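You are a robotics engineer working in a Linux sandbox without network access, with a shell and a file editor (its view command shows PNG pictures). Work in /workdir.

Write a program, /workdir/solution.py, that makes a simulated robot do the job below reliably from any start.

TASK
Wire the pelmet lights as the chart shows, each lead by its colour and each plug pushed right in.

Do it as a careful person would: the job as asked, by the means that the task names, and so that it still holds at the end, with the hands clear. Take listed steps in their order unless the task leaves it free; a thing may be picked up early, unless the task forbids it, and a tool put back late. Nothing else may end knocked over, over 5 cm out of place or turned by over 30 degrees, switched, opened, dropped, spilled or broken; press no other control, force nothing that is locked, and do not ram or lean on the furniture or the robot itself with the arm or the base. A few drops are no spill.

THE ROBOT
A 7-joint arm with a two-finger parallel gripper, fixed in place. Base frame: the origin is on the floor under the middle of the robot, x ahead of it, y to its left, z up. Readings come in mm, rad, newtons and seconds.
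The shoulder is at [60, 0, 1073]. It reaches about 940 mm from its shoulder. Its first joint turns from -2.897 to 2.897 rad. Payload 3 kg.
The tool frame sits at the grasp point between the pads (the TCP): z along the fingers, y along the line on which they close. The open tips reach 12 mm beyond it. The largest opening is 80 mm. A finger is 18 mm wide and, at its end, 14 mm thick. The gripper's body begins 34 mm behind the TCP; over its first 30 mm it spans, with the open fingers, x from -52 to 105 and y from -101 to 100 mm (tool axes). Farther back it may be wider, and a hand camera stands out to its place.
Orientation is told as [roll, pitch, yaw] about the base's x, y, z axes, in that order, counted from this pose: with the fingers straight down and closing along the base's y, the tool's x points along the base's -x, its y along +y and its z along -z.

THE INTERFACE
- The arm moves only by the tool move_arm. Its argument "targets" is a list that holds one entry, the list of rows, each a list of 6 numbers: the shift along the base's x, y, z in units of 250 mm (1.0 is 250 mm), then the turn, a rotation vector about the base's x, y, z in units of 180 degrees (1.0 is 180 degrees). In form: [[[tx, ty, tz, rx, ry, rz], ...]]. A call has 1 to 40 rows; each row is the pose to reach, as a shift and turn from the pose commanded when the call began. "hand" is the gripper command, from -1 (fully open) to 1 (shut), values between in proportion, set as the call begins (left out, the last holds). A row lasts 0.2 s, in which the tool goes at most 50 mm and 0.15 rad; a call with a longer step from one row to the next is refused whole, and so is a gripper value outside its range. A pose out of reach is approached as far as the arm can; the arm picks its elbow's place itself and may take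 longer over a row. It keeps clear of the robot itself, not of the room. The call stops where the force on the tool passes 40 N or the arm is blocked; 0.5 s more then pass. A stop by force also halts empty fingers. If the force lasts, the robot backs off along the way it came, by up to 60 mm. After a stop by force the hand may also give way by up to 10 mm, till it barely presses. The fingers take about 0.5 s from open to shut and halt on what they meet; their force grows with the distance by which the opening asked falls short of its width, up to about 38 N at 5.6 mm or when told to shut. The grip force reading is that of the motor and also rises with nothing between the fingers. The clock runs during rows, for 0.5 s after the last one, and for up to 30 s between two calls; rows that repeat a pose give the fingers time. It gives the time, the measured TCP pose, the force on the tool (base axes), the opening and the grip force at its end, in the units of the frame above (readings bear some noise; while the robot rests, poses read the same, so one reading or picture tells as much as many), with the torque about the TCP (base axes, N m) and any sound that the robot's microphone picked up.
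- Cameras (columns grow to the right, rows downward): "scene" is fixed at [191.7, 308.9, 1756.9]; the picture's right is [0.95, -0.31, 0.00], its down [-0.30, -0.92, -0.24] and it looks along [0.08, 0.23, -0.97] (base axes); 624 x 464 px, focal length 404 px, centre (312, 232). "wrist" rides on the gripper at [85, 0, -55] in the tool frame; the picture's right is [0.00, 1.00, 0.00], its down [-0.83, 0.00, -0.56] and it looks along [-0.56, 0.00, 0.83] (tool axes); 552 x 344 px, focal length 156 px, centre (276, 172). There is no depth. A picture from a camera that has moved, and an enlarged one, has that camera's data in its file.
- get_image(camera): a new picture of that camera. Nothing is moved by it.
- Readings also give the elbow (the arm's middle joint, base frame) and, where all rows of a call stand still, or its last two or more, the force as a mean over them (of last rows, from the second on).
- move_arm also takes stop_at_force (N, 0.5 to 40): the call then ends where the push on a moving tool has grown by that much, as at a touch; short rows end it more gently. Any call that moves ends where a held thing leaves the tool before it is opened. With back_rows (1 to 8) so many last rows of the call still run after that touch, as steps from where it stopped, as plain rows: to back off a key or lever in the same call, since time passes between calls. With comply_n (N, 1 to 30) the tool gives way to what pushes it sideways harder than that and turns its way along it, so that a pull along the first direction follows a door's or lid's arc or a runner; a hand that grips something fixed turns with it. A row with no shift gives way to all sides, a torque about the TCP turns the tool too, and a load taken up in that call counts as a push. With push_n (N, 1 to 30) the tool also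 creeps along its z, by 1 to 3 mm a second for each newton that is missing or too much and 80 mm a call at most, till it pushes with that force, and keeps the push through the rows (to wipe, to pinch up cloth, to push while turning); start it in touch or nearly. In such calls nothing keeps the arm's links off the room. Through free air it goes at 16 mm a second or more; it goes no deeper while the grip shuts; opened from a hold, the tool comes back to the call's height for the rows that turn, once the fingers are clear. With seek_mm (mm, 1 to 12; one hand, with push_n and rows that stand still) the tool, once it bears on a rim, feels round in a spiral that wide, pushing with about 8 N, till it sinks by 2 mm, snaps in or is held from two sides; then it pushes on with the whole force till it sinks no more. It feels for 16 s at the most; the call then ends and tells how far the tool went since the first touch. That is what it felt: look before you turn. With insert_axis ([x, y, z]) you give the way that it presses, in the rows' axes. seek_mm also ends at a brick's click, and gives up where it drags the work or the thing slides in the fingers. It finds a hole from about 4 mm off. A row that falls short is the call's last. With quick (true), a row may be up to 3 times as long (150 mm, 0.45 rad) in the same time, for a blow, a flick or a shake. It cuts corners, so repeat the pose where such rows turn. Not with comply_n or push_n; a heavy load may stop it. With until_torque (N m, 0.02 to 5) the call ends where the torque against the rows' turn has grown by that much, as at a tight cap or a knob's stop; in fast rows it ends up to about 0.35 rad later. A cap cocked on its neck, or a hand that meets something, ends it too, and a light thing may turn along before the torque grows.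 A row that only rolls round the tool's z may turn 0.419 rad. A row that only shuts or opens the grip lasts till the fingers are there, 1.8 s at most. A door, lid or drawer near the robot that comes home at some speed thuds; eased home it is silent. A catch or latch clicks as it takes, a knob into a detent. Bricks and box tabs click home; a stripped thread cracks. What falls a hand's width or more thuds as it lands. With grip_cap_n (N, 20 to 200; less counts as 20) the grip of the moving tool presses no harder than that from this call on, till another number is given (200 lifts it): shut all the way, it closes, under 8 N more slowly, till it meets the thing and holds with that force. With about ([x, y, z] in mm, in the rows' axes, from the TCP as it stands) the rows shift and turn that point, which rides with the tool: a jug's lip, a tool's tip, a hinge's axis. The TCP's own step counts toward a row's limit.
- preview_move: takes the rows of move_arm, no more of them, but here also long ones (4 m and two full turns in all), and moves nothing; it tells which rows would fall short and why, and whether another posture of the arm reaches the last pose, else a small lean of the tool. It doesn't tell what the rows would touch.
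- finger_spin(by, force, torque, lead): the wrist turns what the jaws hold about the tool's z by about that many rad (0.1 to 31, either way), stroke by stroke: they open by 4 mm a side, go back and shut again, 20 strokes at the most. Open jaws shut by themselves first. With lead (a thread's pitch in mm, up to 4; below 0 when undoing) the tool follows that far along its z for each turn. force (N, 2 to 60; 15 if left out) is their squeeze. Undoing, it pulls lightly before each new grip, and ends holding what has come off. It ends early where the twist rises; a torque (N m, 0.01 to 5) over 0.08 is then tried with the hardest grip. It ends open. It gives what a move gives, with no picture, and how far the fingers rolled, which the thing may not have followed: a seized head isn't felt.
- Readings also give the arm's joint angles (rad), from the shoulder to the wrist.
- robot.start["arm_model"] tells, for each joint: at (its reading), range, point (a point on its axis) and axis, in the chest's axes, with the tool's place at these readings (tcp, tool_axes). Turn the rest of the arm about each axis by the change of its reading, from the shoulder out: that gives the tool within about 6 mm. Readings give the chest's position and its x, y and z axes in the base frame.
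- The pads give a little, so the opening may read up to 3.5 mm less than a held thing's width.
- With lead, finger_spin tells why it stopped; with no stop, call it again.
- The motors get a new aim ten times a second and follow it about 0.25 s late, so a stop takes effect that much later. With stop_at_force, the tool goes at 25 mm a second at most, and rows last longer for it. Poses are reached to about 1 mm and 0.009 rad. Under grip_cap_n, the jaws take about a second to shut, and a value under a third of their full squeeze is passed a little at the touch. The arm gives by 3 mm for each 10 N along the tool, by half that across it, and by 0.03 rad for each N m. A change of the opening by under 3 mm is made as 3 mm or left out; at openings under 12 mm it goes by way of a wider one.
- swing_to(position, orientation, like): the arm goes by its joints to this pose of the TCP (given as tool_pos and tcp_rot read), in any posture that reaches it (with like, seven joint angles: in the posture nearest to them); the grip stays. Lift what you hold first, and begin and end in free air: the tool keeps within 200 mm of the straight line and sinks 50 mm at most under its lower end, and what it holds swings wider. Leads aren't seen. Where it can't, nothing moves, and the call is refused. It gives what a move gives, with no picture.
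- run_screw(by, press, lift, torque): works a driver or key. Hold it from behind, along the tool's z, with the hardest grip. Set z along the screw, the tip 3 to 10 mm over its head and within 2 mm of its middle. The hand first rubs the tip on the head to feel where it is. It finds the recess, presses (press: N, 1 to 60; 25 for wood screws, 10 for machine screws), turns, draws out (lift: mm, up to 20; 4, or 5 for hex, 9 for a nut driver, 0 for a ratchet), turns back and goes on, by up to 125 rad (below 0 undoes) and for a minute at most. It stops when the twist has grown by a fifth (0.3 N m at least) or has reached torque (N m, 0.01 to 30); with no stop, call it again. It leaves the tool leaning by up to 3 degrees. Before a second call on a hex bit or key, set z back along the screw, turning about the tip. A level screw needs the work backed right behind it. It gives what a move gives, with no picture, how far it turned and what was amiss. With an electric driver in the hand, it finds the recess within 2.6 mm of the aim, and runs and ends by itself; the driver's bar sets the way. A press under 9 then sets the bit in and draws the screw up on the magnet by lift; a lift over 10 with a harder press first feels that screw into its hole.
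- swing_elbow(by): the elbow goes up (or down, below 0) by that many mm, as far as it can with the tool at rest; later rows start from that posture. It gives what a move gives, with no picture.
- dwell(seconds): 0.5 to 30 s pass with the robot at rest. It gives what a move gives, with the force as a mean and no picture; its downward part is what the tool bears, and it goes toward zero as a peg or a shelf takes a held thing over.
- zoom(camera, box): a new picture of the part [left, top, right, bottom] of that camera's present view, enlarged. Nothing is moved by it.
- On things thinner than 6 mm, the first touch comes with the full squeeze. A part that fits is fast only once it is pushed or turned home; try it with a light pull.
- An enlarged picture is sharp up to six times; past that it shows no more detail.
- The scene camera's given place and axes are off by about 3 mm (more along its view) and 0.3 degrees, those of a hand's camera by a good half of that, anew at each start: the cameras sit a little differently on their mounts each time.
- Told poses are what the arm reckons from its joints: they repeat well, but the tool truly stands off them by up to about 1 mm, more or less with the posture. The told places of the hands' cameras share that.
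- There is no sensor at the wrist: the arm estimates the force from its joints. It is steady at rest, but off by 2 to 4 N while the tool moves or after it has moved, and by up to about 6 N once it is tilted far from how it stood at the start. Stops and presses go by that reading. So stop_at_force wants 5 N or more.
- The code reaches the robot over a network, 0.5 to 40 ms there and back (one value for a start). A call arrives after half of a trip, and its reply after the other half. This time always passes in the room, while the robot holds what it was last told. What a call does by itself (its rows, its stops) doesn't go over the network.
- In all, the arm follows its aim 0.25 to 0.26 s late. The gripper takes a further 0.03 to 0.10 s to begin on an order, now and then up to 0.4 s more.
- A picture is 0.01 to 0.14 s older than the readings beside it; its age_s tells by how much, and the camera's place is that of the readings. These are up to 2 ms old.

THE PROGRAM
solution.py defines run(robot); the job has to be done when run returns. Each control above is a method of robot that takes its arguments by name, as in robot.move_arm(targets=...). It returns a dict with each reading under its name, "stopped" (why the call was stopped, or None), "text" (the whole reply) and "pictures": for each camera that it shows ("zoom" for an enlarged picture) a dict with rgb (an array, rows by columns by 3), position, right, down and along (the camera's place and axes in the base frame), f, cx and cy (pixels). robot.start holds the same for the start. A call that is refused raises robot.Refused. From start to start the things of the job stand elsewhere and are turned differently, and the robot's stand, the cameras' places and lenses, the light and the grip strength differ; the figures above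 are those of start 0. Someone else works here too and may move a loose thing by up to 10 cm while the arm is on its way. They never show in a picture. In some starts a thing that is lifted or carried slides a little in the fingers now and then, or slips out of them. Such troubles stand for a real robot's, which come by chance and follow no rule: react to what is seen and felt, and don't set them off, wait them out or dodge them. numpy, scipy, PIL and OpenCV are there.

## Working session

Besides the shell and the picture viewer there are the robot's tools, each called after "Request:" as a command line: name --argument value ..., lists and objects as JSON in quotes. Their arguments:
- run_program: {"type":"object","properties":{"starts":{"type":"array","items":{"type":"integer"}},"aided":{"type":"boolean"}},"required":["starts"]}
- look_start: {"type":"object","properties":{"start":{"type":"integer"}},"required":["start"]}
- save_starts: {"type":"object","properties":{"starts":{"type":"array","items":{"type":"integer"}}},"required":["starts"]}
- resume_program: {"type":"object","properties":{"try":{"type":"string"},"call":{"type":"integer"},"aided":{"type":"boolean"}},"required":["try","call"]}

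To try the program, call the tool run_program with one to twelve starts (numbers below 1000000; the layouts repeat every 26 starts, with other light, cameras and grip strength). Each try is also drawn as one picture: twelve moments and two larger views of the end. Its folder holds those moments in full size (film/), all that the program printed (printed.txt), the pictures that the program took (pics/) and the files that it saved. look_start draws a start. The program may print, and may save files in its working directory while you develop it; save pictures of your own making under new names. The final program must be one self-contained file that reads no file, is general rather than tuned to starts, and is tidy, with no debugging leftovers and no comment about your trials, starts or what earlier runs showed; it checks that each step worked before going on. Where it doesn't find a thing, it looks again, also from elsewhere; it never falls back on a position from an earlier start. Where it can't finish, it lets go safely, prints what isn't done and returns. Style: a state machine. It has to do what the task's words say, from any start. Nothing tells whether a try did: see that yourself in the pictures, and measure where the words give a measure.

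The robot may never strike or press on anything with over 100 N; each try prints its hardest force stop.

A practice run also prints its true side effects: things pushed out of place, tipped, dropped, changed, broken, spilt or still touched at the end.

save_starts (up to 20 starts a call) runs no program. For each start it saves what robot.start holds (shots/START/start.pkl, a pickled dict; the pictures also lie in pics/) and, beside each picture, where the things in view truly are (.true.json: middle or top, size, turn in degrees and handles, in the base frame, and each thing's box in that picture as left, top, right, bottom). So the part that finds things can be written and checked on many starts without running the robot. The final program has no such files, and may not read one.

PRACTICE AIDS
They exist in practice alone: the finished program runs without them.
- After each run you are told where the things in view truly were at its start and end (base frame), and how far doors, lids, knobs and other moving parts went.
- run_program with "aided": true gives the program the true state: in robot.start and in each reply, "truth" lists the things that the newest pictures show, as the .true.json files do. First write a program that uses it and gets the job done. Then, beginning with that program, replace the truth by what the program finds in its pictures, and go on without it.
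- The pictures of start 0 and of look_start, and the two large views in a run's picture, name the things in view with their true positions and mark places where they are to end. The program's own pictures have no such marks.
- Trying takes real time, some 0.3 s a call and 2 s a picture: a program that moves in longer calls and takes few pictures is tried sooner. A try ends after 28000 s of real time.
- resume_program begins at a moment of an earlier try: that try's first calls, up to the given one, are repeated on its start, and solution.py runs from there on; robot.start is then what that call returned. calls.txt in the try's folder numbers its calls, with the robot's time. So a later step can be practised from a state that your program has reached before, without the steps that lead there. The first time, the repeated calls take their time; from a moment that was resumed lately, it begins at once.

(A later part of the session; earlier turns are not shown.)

```bash
cd /workdir; ls; wc -l src/*.py dev/log.py; cat src/p0*.py src/p1*.py src/p2*.py
```

```text
__pycache__
build.sh
dev
old
pics
runs
shots
solution.py
src
start0
  119 src/p0_head.py
  117 src/p1_room.py
  172 src/p2_arm.py
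   63 src/p3_view.py
  125 src/p4_board.py
  283 src/p5_table.py
  260 src/p6_plan.py
  160 src/p7_hands.py
  137 src/p8_job.py
   66 dev/log.py
 1502 total
"""Wire the pelmet lights as the chart shows.

A state machine finds the board, measures its sockets and reads the chart. It then surveys the table
again and again, and each time either plugs in one plug or lays a lead where its plug can be taken.

Lengths are in mm, angles in rad. Once the board is found, everything is in the board's frame: the
origin lies on the table under the middle of the sockets' faces, x runs along the board (to the right
as one faces it), y into it, z up.
"""
from contextlib import suppress
from copy import copy
from dataclasses import dataclass, replace
from functools import cached_property, partial
from itertools import islice

import cv2
import numpy as np
from scipy.optimize import least_squares, minimize
from scipy.spatial.transform import Rotation

rad = np.radians
X, Y, Z = np.eye(3)
COLOURS = ("black", "red", "blue", "yellow")

# The board as it is built. Its place and each socket are measured before use.
BENCH_HEIGHT = 740.0
MODULES = ((-343, -277), (-250, -130), (-99, 99), (152, 218), (277, 343))
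SOCKET_NAMES = ("SINK", "OUT", "IN", "1", "2", "3", "HOB", "SHELF")
SOCKETS = np.array([[x, 0.0, 50.0] for x in (-310, -160, -69, -23, 23, 69, 185, 310)])
LAMPS = (-310, 185, 310)
CHART_FOOT, CHART_TOP = np.array([0.0, 72, 140]), np.array([0.0, 228, 405])

# A plug, along its axis from the middle of its body: shoulder, pin tip, end of the strain relief.
SHOULDER, PIN_TIP, RELIEF_END = 14.0, 24.0, -24.0
PLUG_HALF_WIDTH = 7.0
CABLE_LENGTH = 555.0
LEAD_LENGTH = CABLE_LENGTH - 2 * RELIEF_END

# The grip for plugging in: the hand leans back from the pin, so that it passes over the modules' top
# edge while its camera, which trails behind, still clears the table.
LEAN = rad(25)
GRIP_BEHIND_MIDDLE, GRIP_ABOVE_AXIS = 5.0, 8.3
FACING = np.pi / 2


class Trouble(Exception):
    """A step did not work; the state machine recovers and goes on."""


# ---------------------------------------------------------------------------------------- geometry

def wrap(angle):
    return (angle + np.pi) % (2 * np.pi) - np.pi


def unit(v):
    return v / np.linalg.norm(v, axis=-1, keepdims=True)


def towards(angle):
    """Level unit vector(s) of a heading."""
    return np.stack([np.cos(angle), np.sin(angle), np.zeros_like(angle)], -1)


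def grid(*axes):
    """All combinations of the given values, one to a row."""
    return np.stack(np.meshgrid(*axes, indexing="ij"), -1).reshape(-1, len(axes)).astype(float)


class Frame:
    """An upright frame, told in the robot's base frame."""

    def __init__(self, origin=(0, 0, 0), yaw=0.0):
        self.origin, self.yaw = np.array(origin, float), float(yaw)
        self.axes = Rotation.from_euler("z", yaw).as_matrix()

    def to_base(self, points):
        return self.origin + points @ self.axes.T

    def from_base(self, points):
        return (np.asarray(points, float) - self.origin) @ self.axes

    def moved(self, shift, turn):
        return Frame(self.to_base(np.asarray(shift, float)), self.yaw + turn)


FINGERS_DOWN = np.diag([-1.0, 1.0, -1.0])


@dataclass(frozen=True, eq=False)
class Pose:
    """The hand's pose. It faces along `heading` with the camera behind it, leans back by `lean`
    and is rolled about the heading by `roll`."""
    at: np.ndarray
    heading: float
    lean: float = 0.0
    roll: float = 0.0

    @cached_property
    def axes(self):
        return Rotation.from_euler("ZXY", [self.heading, self.roll, -self.lean]).as_matrix() @ FINGERS_DOWN

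    @staticmethod
    def from_axes(at, axes):
        heading, roll, pitch = Rotation.from_matrix(axes @ FINGERS_DOWN).as_euler("ZXY")
        return Pose(at, heading, -pitch, roll)

    def shifted(self, by):
        return replace(self, at=self.at + by)

    def at_height(self, z):
        return replace(self, at=np.r_[self.at[:2], z])

    def line_to(self, other, step, turn):
        """Poses from here (left out) to `other`, at most `step` and `turn` apart."""
        a, b = (np.r_[p.at, p.heading, p.lean, p.roll] for p in (self, other))
        n = int(np.ceil(max(np.linalg.norm((b - a)[:3]) / step, np.linalg.norm((b - a)[3:]) / turn) - 1e-6))
        return [Pose(v[:3], *v[3:]) for v in np.linspace(a, b, n + 1)[1:]]


# ------------------------------------------------------------------------- what the arm could hit

def block_edges(bottom, top, spacing=6.0):
    """Points along the edges of a block, given by four corners of each of two opposite faces."""
    bottom, top = np.array(bottom, float), np.array(top, float)
    pairs = [*zip(bottom, top), *zip(bottom, np.roll(bottom, 1, 0)), *zip(top, np.roll(top, 1, 0))]
    return np.vstack([np.linspace(a, b, 2 + int(np.linalg.norm(b - a) / spacing)) for a, b in pairs])


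def slab(x0, x1, y0, y1, z):
    return [(x0, y0, z), (x1, y0, z), (x1, y1, z), (x0, y1, z)]


def hand_body():
    """The gripper's body, the box on its front and the camera behind it (tool frame)."""
    camera = [(96, -48), (111, -69), (89, -84), (74, -62)]
    return np.vstack([
        block_edges(slab(-14, 14, -101, 100, -35), slab(-21, 21, -103, 102, -45)),
        block_edges(slab(-21, 21, -103, 102, -45), slab(-26, 26, -103, 102, -95), 10),
        block_edges(slab(-21, 21, 30, 102, -95), slab(-21, 21, 30, 102, -126), 12),
        block_edges(slab(-52, -28, -17, 17, -44), slab(-52, -28, -17, 17, -86)),
        block_edges([(x, -14, z) for x, z in camera], [(x, 14, z) for x, z in camera])])


HAND_BODY = hand_body()
FINGER = np.vstack([block_edges(slab(-9.5, 9.5, 0, 14, 12.5), slab(-9.5, 9.5, 0, 15, -8)),
                    block_edges(slab(-9.5, 9.5, 0, 15, -8), slab(-11, 11, 5, 27, -35))])


def fingertip_height(lean):
    """The TCP's height when the fingertips touch the table."""
    return 12 * np.cos(lean) + 9 * abs(np.sin(lean))


class Room:
    """The board, the chart, the neighbouring workplace and the plugs that are in, as boxes."""

    def __init__(self):
        self.boxes = [(x0, 0, 30, x1, 40, 104) for x0, x1 in MODULES]
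        self.boxes += [(x - 32, 21, 104, x + 32, 40, 167) for x in LAMPS]
        self.boxes += [(-397, 36, 0, 397, 300, 167), (-390, 15, 0, -345, 40, 28), (345, 15, 0, 390, 40, 28)]
        steps = np.linspace(CHART_FOOT, CHART_TOP, 7)
        self.boxes += [(-220, a[1] - 12, 0, 220, 300, b[2] + 10) for a, b in zip(steps, steps[1:])]
        self.boxes += [(455, -330, 0, 1000, 300, 200)]
        self.plugs_in = {}

    def distance(self, points):
        """How far each point is from the nearest box (below 0 inside one), up to 120."""
        plugs = [(x - 8, -42, z - 9, x + 8, 0, z + 9) for x, _, z in SOCKETS[list(self.plugs_in)]]
        boxes = np.array(self.boxes + plugs)
        boxes = boxes[np.all((boxes[:, :3] < points.max(0) + 120) & (boxes[:, 3:] > points.min(0) - 120), 1)]
        x, y, z = (np.maximum(boxes[:, i, None] - points[:, i], points[:, i] - boxes[:, i + 3, None]) for i in range(3))
        outside = np.sqrt(np.maximum(x, 0) ** 2 + np.maximum(y, 0) ** 2 + np.maximum(z, 0) ** 2)
        return (outside + np.minimum(np.maximum(np.maximum(x, y), z), 0)).min(0, initial=120)

    def hand_clearance(self, pose, opening):
        finger = FINGER + opening / 2 * Y
        points = pose.at + np.vstack([HAND_BODY, finger, finger * [1, -1, 1]]) @ pose.axes.T
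        return min(self.distance(points).min(), points[:len(HAND_BODY), 2].min())


class Kinematics:
    """The arm's joints, from the model that the robot gives (base frame)."""

    def __init__(self, start):
        model, chest = start["arm_model"], np.array(start["chest position"])
        self.rest, self.limits = np.array(model["at"]), np.array(model["range"])
        self.points, self.joint_axes = chest + model["point"], unit(np.array(model["axis"]))
        self.tcp, self.tool_axes = chest + model["tcp"], np.array(model["tool_axes"]).T
        self.shoulder = self.points[0]

    def forward(self, joints):
        """The TCP, the tool's axes, and a point and the axis of each joint."""
        turns = Rotation.from_rotvec(self.joint_axes * (joints - self.rest)[:, None]).as_matrix()
        turn, shift, points, axes = np.eye(3), np.zeros(3), [], []
        for point, axis, step in zip(self.points, self.joint_axes, turns):
            points.append(turn @ point + shift)
            axes.append(turn @ axis)
            shift, turn = shift + turn @ (point - step @ point), turn @ step
        return turn @ self.tcp + shift, turn @ self.tool_axes, np.array(points), np.array(axes)

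    def bearing(self, at):
        return np.arctan2(*(at - self.shoulder)[1::-1])

    def wrist_turn(self, at, heading):
        """The heading as seen from the shoulder, counted within the range of the last joint."""
        middle = -self.limits[6].mean()
        return middle + wrap(heading - self.bearing(at) - middle)

    def solve(self, at, axes):
        """Joint angles for a pose, elbow up and clear of the joints' ends; None if there are none."""
        heading = Pose.from_axes(at, axes).heading
        joints = np.array([self.bearing(at), 0.4, 0, 2.0, 0, 0.8, -self.wrist_turn(at, heading)])
        low, high = self.limits[:, 0] + 0.08, self.limits[:, 1] - 0.08
        low[3] = 0.75
        for n in range(22):
            tcp, tool, points, joint_axes = self.forward(joints)
            error = np.r_[(at - tcp) / 300, Rotation.from_matrix(axes @ tool.T).as_rotvec()]
            if n > 7 and np.linalg.norm(error) < 0.003:
                return joints
            jacobian = np.vstack([np.cross(joint_axes, tcp - points).T / 300, joint_axes.T])
            inverse = jacobian.T @ np.linalg.inv(jacobian @ jacobian.T + 1e-3 * np.eye(6))
            elbow_up = -joints * [0, 0, 0.6, 0, 0.05, 0, 0] * (n < 7)
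            step = inverse @ error + elbow_up - inverse @ (jacobian @ elbow_up)
            joints = np.clip(joints + step / max(1, np.abs(step).max() / 0.5), low, high)
        return None

    def link_balls(self, joints):
        """Middles and radii of balls that cover the wrist and the forearm."""
        tcp, tool, points, axes = self.forward(joints)
        wrist, elbow = points[5], points[3]
        middles = [tcp - d * tool[:, 2] for d in (135, 190, 250)]
        middles += [wrist + d * axes[5] for d in (-70, 0, 70)]
        middles += [wrist + t * (elbow - wrist) for t in (0.25, 0.5, 0.75)]
        return np.array(middles), np.array([50, 52, 55, 62, 62, 62, 95, 80, 70])


# ------------------------------------------------------------------------------------------ the arm

FREE_AIR = 195.0


def tool_in_base(reading):
    axes = Rotation.from_euler("xyz", reading["tcp_rot"]).as_matrix() @ FINGERS_DOWN
    return np.array(reading["tool_pos"]), axes


class Arm:
    """Moves the hand to poses in the working frame, by ways that keep clear of the room."""

    def __init__(self, robot):
        self.robot, self.kinematics, self.room = robot, Kinematics(robot.start), Room()
        self.frame = Frame()
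        self.camera_errors = {"wrist": np.zeros(6), "scene": np.zeros(6)}
        self.reading = robot.start
        self.opening = robot.start["opening"]
        self.aim = tool_in_base(self.reading)

    def _to_pose(self, at, axes):
        return self.unwound(Pose.from_axes(self.frame.from_base(at), self.frame.axes.T @ axes))

    def _to_base(self, pose):
        return self.frame.to_base(pose.at), self.frame.axes @ pose.axes

    @property
    def pose(self):
        """The pose last commanded."""
        return self._to_pose(*self.aim)

    @property
    def measured(self):
        return self._to_pose(*tool_in_base(self.reading))

    def unwound(self, pose):
        """The same pose, its heading counted so that a straight way to it stays in the wrist's range."""
        at = self.frame.to_base(pose.at)
        turn = self.kinematics.wrist_turn(at, pose.heading + self.frame.yaw)
        middle = self.kinematics.bearing(self.frame.origin)
        return replace(pose, heading=middle + wrap(self.kinematics.bearing(at) - middle) + turn - self.frame.yaw)

    def posture(self, pose):
        """Joint angles that reach the pose with the links clear of the room, or None."""
        joints = self.kinematics.solve(*self._to_base(pose))
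        if joints is None:
            return None
        middles, radii = self.kinematics.link_balls(joints)
        return joints if (self.room.distance(self.frame.from_base(middles)) - radii).min() > 8 else None

    def fits(self, pose, opening, margin=4.0):
        return self.room.hand_clearance(pose, opening) > margin and self.posture(pose) is not None

    def way_is_clear(self, poses, opening, margin=3.0):
        poses = [self.unwound(p) for p in poses]
        legs = list(zip(poses, poses[1:]))
        margin = min(margin, self.room.hand_clearance(poses[0], opening) - 1)
        return (all(self.room.hand_clearance(p, opening) > margin for a, b in legs for p in a.line_to(b, 12, 0.1))
                and all(self.posture(p) is not None for a, b in legs for p in a.line_to(b, 70, 0.45)))

    def way_to(self, goal, opening, start=None, height=110.0):
        """Waypoints to the goal: up, away from the board as far as the turn needs, across, and down."""
        start = start or self.pose
        over = [p.at_height(max(p.at[2], min(height, 85))) for p in (start, goal)]
        if not (self.fits(goal, opening, 3) and self.way_is_clear([start, over[0]], opening)
                and self.way_is_clear([goal, over[1]], opening)):
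            return None
        for back, up in ((0, 0), (60, 0), (120, 0), (150, 70), (190, 0), (190, 150)):
            for lean in (1, 0.5, 0):
                ends = [Pose(np.r_[p.at[0], np.clip(p.at[1], -200 if lean == 0 else -999, -back),
                                   max(p.at[2], height + up)], p.heading, lean * p.lean, lean * p.roll) for p in over]
                if self.way_is_clear([over[0], *ends, over[1]], opening):
                    return [over[0], *ends, over[1], goal]
        return None

    def _call(self, rows, opening=None, **options):
        if opening is not None:
            self.opening, options["hand"] = opening, 1 - opening / 40
        self.reading = self.robot.move_arm(targets=[[[float(v) for v in row] for row in rows]], **options)
        return self.reading["stopped"]

    def move(self, *poses, step=40.0, turn=0.13, **options):
        """Go through the poses in straight lines. Gives the reason if the robot stopped early."""
        corners = [self.pose] + [self.unwound(p) for p in poses]
        path = [self._to_base(p) for a, b in zip(corners, corners[1:]) for p in a.line_to(b, step, turn)]
        path.append(self._to_base(corners[-1]))
        for first in range(0, len(path), 40):
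            part, (at, axes) = path[first:first + 40], self.aim
            rows = [np.r_[(p - at) / 250, Rotation.from_matrix(a @ axes.T).as_rotvec() / np.pi] for p, a in part]
            stopped = self._call(rows, **options)
            options.pop("opening", None)
            self.aim = part[-1]
            short = np.linalg.norm(self.aim[0] - self.reading["tool_pos"]) > 12
            if stopped or short:
                self.settle()
                return stopped or "the arm fell short"
        return None

    def go(self, *poses, **options):
        stopped = self.move(*poses, **options)
        if stopped:
            raise Trouble(stopped)

    def glide(self, *poses, **options):
        """As `go`. Passing a stretched pose, the shoulder or the wrist can flip over, which leaves the
        joints little room; so in free air the hand goes in short legs, and the posture is set right."""
        corners, leg = [self.pose] + [self.unwound(p) for p in poses], []
        for pose in [p for a, b in zip(corners, corners[1:]) for p in a.line_to(b, 210, 1.0)]:
            leg.append(pose)
            if pose.at[2] > FREE_AIR:
                self.go(*leg, **options)
                leg = []
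                usual = self.posture(pose)
                if usual is not None and np.abs(usual - self.reading["joint angles"]).max() > 1.1:
                    log("SWING", pose, self.reading["joint angles"], usual)
                    self.swing(pose)
        if leg or "opening" in options:
            self.go(*leg, **options)

    def travel(self, goal, height=110.0, **options):
        way = self.way_to(goal, max(self.reading["opening"], options.get("opening", 0)), height=height)
        if way is None:
            raise Trouble("there is no clear way for the hand")
        self.glide(*way, **options)

    def feel(self, goal, force, step=2.0):
        """Go slowly towards the goal. True if something was touched on the way."""
        return self.move(goal, step=step, stop_at_force=force) is not None

    @property
    def snapped(self):
        return "snap" in self.reading["text"]

    def swing(self, pose):
        """Go to the pose by the joints, into the usual posture. For free air only."""
        (at, axes), joints = self._to_base(pose), self.posture(pose)
        if joints is None:
            raise Trouble("the pose is out of reach")
        turn = Rotation.from_matrix(axes @ FINGERS_DOWN).as_euler("xyz")
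        with suppress(self.robot.Refused):
            self.reading = self.robot.swing_to(position=at.tolist(), orientation=turn.tolist(), like=joints.tolist())
            self.settle()

    def settle(self):
        """Take the measured pose as the commanded one."""
        self.aim = tool_in_base(self.reading)

    def set_opening(self, opening):
        """Gives the opening that the fingers came to."""
        self._call(np.zeros((3, 6)), opening)
        return self.reading["opening"]

    def look(self, at=None, camera="wrist"):
        """A new picture, enlarged to the points `at` if they are given."""
        if at is None:
            picture = self.robot.get_image(camera=camera)["pictures"][camera]
        else:
            picture = self.robot.zoom(camera=camera, box=self.camera(camera).box_around(at))["pictures"]["zoom"]
        return View(picture, self.frame).corrected(self.camera_errors[camera])

    def camera(self, name="wrist"):
        """The camera's first picture, with the camera placed where it is now."""
        picture = dict(self.robot.start["pictures"][name])
        if name == "wrist":
            (first_at, first_axes), (at, axes) = tool_in_base(self.robot.start), tool_in_base(self.reading)
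            turn = axes @ first_axes.T
            picture.update({key: turn @ picture[key] for key in ("right", "down", "along")},
                           position=at + turn @ (picture["position"] - first_at))
        return View(picture, self.frame)
```

```bash
cd /workdir; cat src/p7*.py src/p8*.py dev/log.py
```

```text
# ------------------------------------------------------------------------------------ the handwork

STANDOFF = 10.0
HOME = SHOULDER - PIN_TIP
SNAG_FORCE = 15.0


def seated_plug(k, colour):
    return Plug(colour, SOCKETS[k] - (SHOULDER + 1) * Y, FACING)


def depth_of_white(view, start, direction):
    """How far from the start the white module begins to show."""
    steps = np.arange(0, 18, 0.1)
    lines = start + steps[:, None, None] * direction + np.linspace(-0.6, 0.6, 3)[:, None] * Y
    white = view.sample(view.rgb.min(2).astype(np.float32), lines).mean(1)
    level = white.min() + 0.55 * (max(white.max(), 0.6 * np.percentile(view.rgb.min(2), 85)) - white.min())
    shows = np.convolve(white > level, np.ones(10), "valid") == 10
    return steps[shows.argmax() if shows.any() else -1]


class Hands:
    """Takes hold of leads, lays them down and plugs them in, checking each step."""

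    def __init__(self, arm):
        self.arm = arm

    def take(self, grip):
        self.arm.travel(grip.pose.shifted(HOVER * Z), opening=grip.opening)
        if grip.slack:
            self._take_cable(grip)
        else:
            self._take_plug(grip)

    def _take_plug(self, grip):
        """Look from two heights, for the plug may have been moved or stand tilted; then shut on it."""
        arm, plug, sights = self.arm, grip.plug, []
        for spread, dips in (((3, 3, 0, rad(6), rad(5)), (0, 20, 40)), ((2, 1, 2, rad(3), rad(4)), (0,))):
            view = arm.look(plug.surroundings(36))
            masks = lead_masks(view.rgb)
            sights.append((view, masks[grip.colour]))
            guesses = [replace(plug, at=plug.at + dip / 5 * Z, pitch=plug.pitch - rad(dip)) for dip in dips]
            plug, match = max((fit_plug(sights, guess, spread) for guess in guesses), key=lambda fit: fit[1])
            log("hover", plug, match, right_way_round(plug, view, masks)[1])
            pose = plug_grip(plug, grip.twist, grip.pose.lean, grip.reverse).pose
            if match < 0.5 or right_way_round(plug, view, masks)[0] is not plug:
                raise Trouble(f"the {grip.colour} plug is not where it was seen")
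            if not arm.way_is_clear([arm.pose, pose.shifted(24 * Z), pose], grip.opening, 1):
                raise Trouble(f"the {grip.colour} plug lies out of reach")
            arm.go(pose.shifted(24 * Z))
        self._shut_at(pose, pose, 11.5, 15)

    def _take_cable(self, grip):
        """Look once more, go down till the fingertips touch the table, and shut."""
        arm, pose = self.arm, grip.pose
        spot = np.r_[pose.at[:2], 2.5]
        across = spot + np.arange(-10, 10.1, 0.5)[:, None] * towards(pose.heading + FACING - grip.twist)
        view = arm.look(spot + grid([-36, 36], [-36, 36], [0]))
        cable = view.sample(lead_masks(view.rgb)[grip.colour].astype(np.float32), across[None])[0] > 0.5
        if cable.sum() < 4:
            raise Trouble(f"the {grip.colour} lead is not where it was seen")
        pose = replace(pose, at=np.r_[np.median(across[cable], 0)[:2], pose.at[2]])
        log("cable off by", pose.at - grip.pose.at)
        if not arm.fits(pose, grip.opening, 1):
            raise Trouble(f"the {grip.colour} lead lies too near the board")
        arm.go(pose.shifted(18 * Z))
        self._shut_at(pose, pose.shifted(-5 * Z), 0.8, 7)

    def _shut_at(self, pose, lowest, thinnest, thickest):
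        arm = self.arm
        arm.feel(lowest, 7, 3)
        if arm.measured.at[2] > pose.at[2] + 2.5:
            raise Trouble("a finger came down on something")
        width = arm.set_opening(0)
        log("shut", width, arm.measured.at[2] - pose.at[2])
        if not thinnest < width < thickest:
            raise Trouble(f"the fingers shut to {width:.0f} mm, which is not what they were to hold")

    def carry(self, plan):
        arm = self.arm
        arm.glide(arm.pose.shifted(plan.grip.way_out), *plan.lift, stop_at_force=SNAG_FORCE)
        if plan.socket is None:
            arm.glide(*plan.carry[:-1], step=25)
            arm.feel(plan.carry[-1], 8, 4)
        else:
            arm.glide(*plan.carry, step=25)

    def put_down(self):
        """Lay what the hand holds on the table before the board; a hanging lead is laid out lengthwise."""
        arm = self.arm
        x, y, z = arm.pose.at
        if z > 420:
            end = np.array([x - 420 * np.sign(x + 0.01), -150, 120])
            arm.glide(*[aloft(p, p[2]) for p in (*arc(np.array([x, -170, 7]), end, z), end)], stop_at_force=SNAG_FORCE)
        end = Pose(np.r_[np.clip(arm.pose.at[0], -330, 330), -125, fingertip_height(LEAN) + 3], FACING, LEAN)
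        arm.travel(end.shifted(15 * Z), height=75, stop_at_force=SNAG_FORCE)
        arm.feel(end, 8, 4)

    def let_go(self):
        """Open the fingers and draw them straight back."""
        arm = self.arm
        arm.set_opening(max(24, arm.reading["opening"]))
        pose = arm.pose
        back = -pose.axes[:, 2] if pose.lean > 0 and pose.at[2] > 40 else Z
        arm.go(pose.shifted(35 * back), step=12)

    def _look_along_plug(self, pose):
        """A picture from that pose, and the same told in the axes of a well held plug, from the TCP."""
        self.arm.go(pose, step=10)
        pose = self.arm.measured
        axes = pose.axes @ Pose(0, 0.0, LEAN).axes.T
        view = self.arm.look(pose.at + grid([0], [-20, 20], [-22, 14]) @ axes.T)
        truth(self.arm, axes)
        return view, view.told_in(pose.at, axes)

    def _sight(self, k, roll):
        """Where the hole is, and how the plug sits in the fingers: its tip in the tool's axes, and its pitch.

        The plug's rear lower edge shows against the white module from above the hole, and its front
        upper edge from below, where the hole shows between the fingers too.
        """
        start = np.array([GRIP_BEHIND_MIDDLE, 0, -GRIP_ABOVE_AXIS])
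        _, view = self._look_along_plug(socket_pose(SOCKETS[k] + 11 * Z, STANDOFF, LEAN, roll))
        below = min(depth_of_white(view, start + [-13, side, 0], -Z) for side in (-5, 5))
        board_view, view = self._look_along_plug(socket_pose(SOCKETS[k] - 13 * Z, STANDOFF, LEAN, roll))
        above = depth_of_white(view, start + 13 * X, Z)
        hole = find_hole(board_view, SOCKETS[k], 4, 6.0)
        pitch = np.arcsin(np.clip((above + below - 2 * PLUG_HALF_WIDTH) / 26, -0.3, 0.3))
        tip = start + [PIN_TIP, 0, np.clip(above - PLUG_HALF_WIDTH, -6, 8) + (PIN_TIP - 13) * np.sin(pitch)]
        log("held", "below", below, "above", above, "z", start[2] + (above - below) / 2, "pitch", np.degrees(pitch), "tip", tip[2], "hole", hole if hole is None else hole - SOCKETS[k])
        return SOCKETS[k] if hole is None else hole, tip @ Pose(0, 0.0, LEAN).axes, pitch

    def plug_in(self, k):
        """True once the plug has snapped in. If it won't, it is tried a little higher and lower."""
        arm, roll = self.arm, socket_roll(self.arm, k)
        arm.travel(socket_pose(SOCKETS[k] + 11 * Z, STANDOFF, LEAN, roll), step=22)
        for up in (0, 2.5, -2.5, 5):
            if arm.reading["opening"] < 11:
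                raise Trouble("the plug has slipped")
            hole, tip, pitch = self._sight(k, roll)
            leans = [lean for lean in np.linspace(np.clip(LEAN - pitch, rad(19), rad(35)), LEAN, 4)
                     if arm.fits(socket_pose(hole, HOME, lean, roll, tip), 26, 0)] + [LEAN]
            arm.go(socket_pose(hole + up * Z, 6, leans[0], roll, tip), step=8)
            if self._press(hole, tip):
                return True
            arm.go(arm.pose.shifted(-18 * Y), step=5)
        return False

    def _press(self, hole, tip):
        """Push straight on, and harder if the pin is in the hole. True once it has snapped in."""
        arm = self.arm
        goal = arm.pose.shifted(36 * Y)
        for force in (22, 33):
            arm.feel(goal, force, 1.5)
            depth = (arm.measured.at + arm.measured.axes @ tip)[1]
            log("pressed", force, arm.snapped, arm.measured.at + arm.measured.axes @ tip - hole)
            if arm.snapped or depth < 3:
                break
        return arm.snapped

# ------------------------------------------------------------------------------- the state machine

class Job:
    """Each state is a method that does one step and gives the next state."""

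    MOST_SURVEYS, MOST_TROUBLES = 22, 10

    def __init__(self, robot):
        self.arm = Arm(robot)
        self.hands = Hands(self.arm)
        self.plugs_in = self.arm.room.plugs_in
        self.chart = self.table = self.plan = None
        self.surveys = self.troubles = 0
        self.tried = []
        self.attempts = dict.fromkeys(COLOURS, 0)

    def run(self):
        state = self.find_board
        while state:
            try:
                state = state()
            except (Trouble, self.arm.robot.Refused) as trouble:
                log("TROUBLE", trouble)
                self.troubles += 1
                state = self.recover if self.troubles < self.MOST_TROUBLES else None

    def find_board(self):
        arm = self.arm
        frame, score = find_board(arm.look(camera="scene"))
        if score < 1.8:
            p = arm.pose
            bearing = arm.kinematics.bearing(p.at) + 0.8
            arm.go(p.at_height(1250), Pose(arm.kinematics.shoulder * [1, 1, 0] + 380 * towards(bearing) + 1250 * Z, p.heading + 0.8))
            frame, score = find_board(arm.look(camera="scene"))
        arm.frame = frame
        self.chart = read_chart(arm.look(CHART_SHEET[::100, ::124].reshape(-1, 3), "scene"))
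        return self.measure_sockets

    def measure_sockets(self):
        arm, views = self.arm, []
        for x, y, z, turn, lean in ((-170, -130, 130, 0, 25), (-60, -150, 140, 55, 10), (-110, -120, 170, 0, -20),
                                    (110, -120, 170, 0, -20), (60, -150, 140, -55, 10), (170, -130, 130, 0, 25)):
            arm.travel(Pose(np.array([x, y, z], float), FACING + rad(turn), rad(lean)), height=140)
            views.append(arm.look())
        board, arm.camera_errors["wrist"] = locate_sockets(views)
        arm.frame = arm.frame.moved(board[:3], board[3])
        log("FRAME", str([float(v) for v in (*arm.frame.origin, arm.frame.yaw)]))
        log("CAM", str(arm.camera_errors["wrist"].tolist()))
        log(self.chart)
        return self.survey

    def empty_sockets(self, colour):
        return [k for k, wanted in enumerate(self.chart) if wanted == colour and k not in self.plugs_in]

    def survey(self):
        arm, views = self.arm, []
        self.surveys += 1
        if self.surveys > self.MOST_SURVEYS:
            return None
        for x in np.array([200, 0, -200]) * np.sign(arm.pose.at[0] + 0.01):
            arm.travel(Pose(np.array([x, -122, 290.0]), FACING, rad(-15)))
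            views.append(arm.look(np.r_[grid([x - 260, x + 260], [-335], [0]), grid([x], [10], [60])]))
        self.table = Survey(views, self.plugs_in)
        log("SURVEY", self.surveys, *[p for c in COLOURS for p in self.table.plugs[c]])
        dump(self.table, self.surveys)
        return self.choose if len(self.plugs_in) < len(SOCKETS) else None

    def choose(self):
        """Finish a begun lead first. Else take one that lies on top, those nearest the board first."""
        table, planner, options = self.table, Planner(self.arm, self.table, self.tried), []
        unfinished = [colour for colour in COLOURS if self.empty_sockets(colour)]
        for colour in unfinished:
            others, ends = [other for other in COLOURS if other != colour], []
            for plug, course in table.courses(colour):
                under = table.length_under(plug, set(others) & set(unfinished)) if plug else 0.0
                rank = under / 150 - 8 * len(table.seated(colour)) + 0.8 * self.attempts[colour]
                found = plug and planner.grip_to_plug_in(plug, 1.2 + 0.3 * self.attempts[colour])
                log("option", colour, plug, "under", under, "grip", found and found[0])
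                ends.append((rank, plug, course, found))
            nearness = np.mean([course[0, 1] for _, _, course, _ in ends] or [0])
            urgent = nearness > -110 and not any(found for *_, found in ends)
            on_top = not self.attempts[colour] and not any(table.length_under(p, others) for p in table.plugs[colour])
            for rank, plug, course, found in ends:
                rank -= nearness / 200
                if found:
                    plan = partial(planner.plan_to_plug_in, found[1], self.empty_sockets(colour))
                    options.append((rank + 0.5 * found[0], plan))
                plan = partial(planner.plan_to_move, colour, plug, course, on_top)
                options.append((rank + (-1 if urgent else 1.5) + course[0, 1] / 300 + (plug is None), plan))
        self.plan = next(filter(None, (plan() for _, plan in sorted(options, key=lambda option: option[0]))), None)
        if self.plan:
            g = self.plan.grip
            log("PLAN", g.colour, g.pose, "slack", g.slack, "twist", np.degrees(g.twist), g.reverse, "to", self.plan.socket)
            return self.take
        log("nothing to do")
        return None

    def take(self):
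        self.tried.append(self.plan.grip.pose)
        self.attempts[self.plan.grip.colour] += 1
        self.hands.take(self.plan.grip)
        return self.carry

    def carry(self):
        self.hands.carry(self.plan)
        return self.let_go if self.plan.socket is None else self.plug_in

    def plug_in(self):
        colour, k = self.plan.grip.colour, self.plan.socket
        if not self.hands.plug_in(k):
            raise Trouble(f"the {colour} plug does not snap in")
        self.plugs_in[k] = seated_plug(k, colour)
        self.attempts[colour] = 0
        self.tried.clear()
        return self.let_go

    def let_go(self):
        self.hands.let_go()
        return self.survey

    def recover(self):
        """Put down what the hand holds, let go, and get back into free air."""
        arm = self.arm
        if arm.opening == 0 and arm.reading["opening"] > 0.8 and arm.pose.at[2] > 25:
            with suppress(Trouble):
                self.hands.put_down()
        with suppress(Trouble):
            self.hands.let_go()
        x, y, z = arm.pose.at
        arm.move(arm.pose.at_height(max(z, 70)), replace(arm.pose, at=np.array([x, min(y, -130), max(z, 170)])), step=25)
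        arm.swing(aloft(np.array([np.clip(x, -150, 150), -190]), 300))
        return self.survey


def run(robot):
    Job(Counted(robot)).run()


LINES = [0]


def log(*a):
    LINES[0] += 1
    if LINES[0] > 3000: raise SystemExit("dev cap")
    def f(v):
        if isinstance(v, Plug): return f"{v.colour}({v.at[0]:.1f},{v.at[1]:.1f},{v.at[2]:.1f} h{np.degrees(wrap(v.heading)):.0f} p{np.degrees(v.pitch):.1f})"
        if isinstance(v, Pose): return f"({v.at[0]:.1f},{v.at[1]:.1f},{v.at[2]:.1f} h{np.degrees(wrap(v.heading)):.0f} l{np.degrees(v.lean):.0f} r{np.degrees(v.roll):.0f})"
        if isinstance(v, np.ndarray): return str(np.round(v, 1).tolist())
        if isinstance(v, (float, np.floating)): return f"{v:.2f}"
        return str(v)
    with open("log.txt", "a") as o: o.write(f"[{CALLS[0]}] " + " ".join(f(v) for v in a) + "\n")


CALLS = [0]


class Counted:
    def __init__(s, r): s.r = r; s.start = r.start; s.Refused = r.Refused
    def __getattr__(s, n):
        def call(**k):
            CALLS[0] += 1
            import time
            CALLS.append(time.time()) if len(CALLS) == 1 else None
            if CALLS[0] > 900 or time.time() - CALLS[1] > 4000: raise SystemExit("dev cap")
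            out = s.last = getattr(s.r, n)(**k)
            with open("joints.txt","a") as o: o.write(f"{CALLS[0]} {n} real {time.time()-CALLS[1]:.0f} cpu {time.process_time():.0f} sim {out.get('time')} {out.get('joint angles')}\n")
            m = [l for l in out["text"].split("\n") if "heard" in l]
            st = out.get("stopped") or ""
            if "out of reach" in out["text"]: log("   <", [l[:150] for l in out["text"].split("\n") if "out of reach" in l or "joint angles" in l])
            if m or (st and "as much as was asked" not in st and "it sank" not in st): log("   <", st[:70], m, out.get("force"))
            return out
        return call


PAINT={"black":(255,0,255),"red":(0,0,255),"blue":(255,128,0),"yellow":(0,255,255)}
def draw_survey(S,traces=True):
    base=np.zeros(MAP.shape,np.uint8)
    nearest=np.argmin([np.abs(MAP[...,0]-v.at[0]) for v in S.views],0)
    for n,v in enumerate(S.views): base[nearest==n]=np.clip(v.sample(v.rgb,MAP)*1.5,0,255)[nearest==n]
    o=base[:,:,::-1].copy()
    for k,c in PAINT.items():
        if k in S.maps: o[S.maps[k]]=(np.array(c)*0.6)
    P=lambda p:tuple(int(round(t)) for t in (p[:2]-MAP_CORNER[:2]))
    for c in COLOURS:
        for k,p in enumerate(S.plugs[c]):
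            cv2.arrowedLine(o,P(p.point(-14)),P(p.point(30)),(255,255,255),1,tipLength=0.2)
        ends=S.plugs[c]+[p for p in S.plugs_in.values() if p.colour==c]
        if traces and ends:
            t=S.trace(ends[0])
            for q in t: cv2.circle(o,P(q),1,(0,255,0),-1)
    return o[::-1].copy()

def dump(S,n):
    import pickle
    cv2.imwrite(f"s{n:02d}.png",draw_survey(S))


def truth(arm,axes):
    m=arm.measured
    for t in arm.robot.last.get('truth',[]):
        if t['name'].endswith(' plug') and np.linalg.norm(arm.frame.from_base(t['centre'])-m.at)<25:
            log("   truth",(arm.frame.from_base(t['centre'])-m.at)@axes)
```

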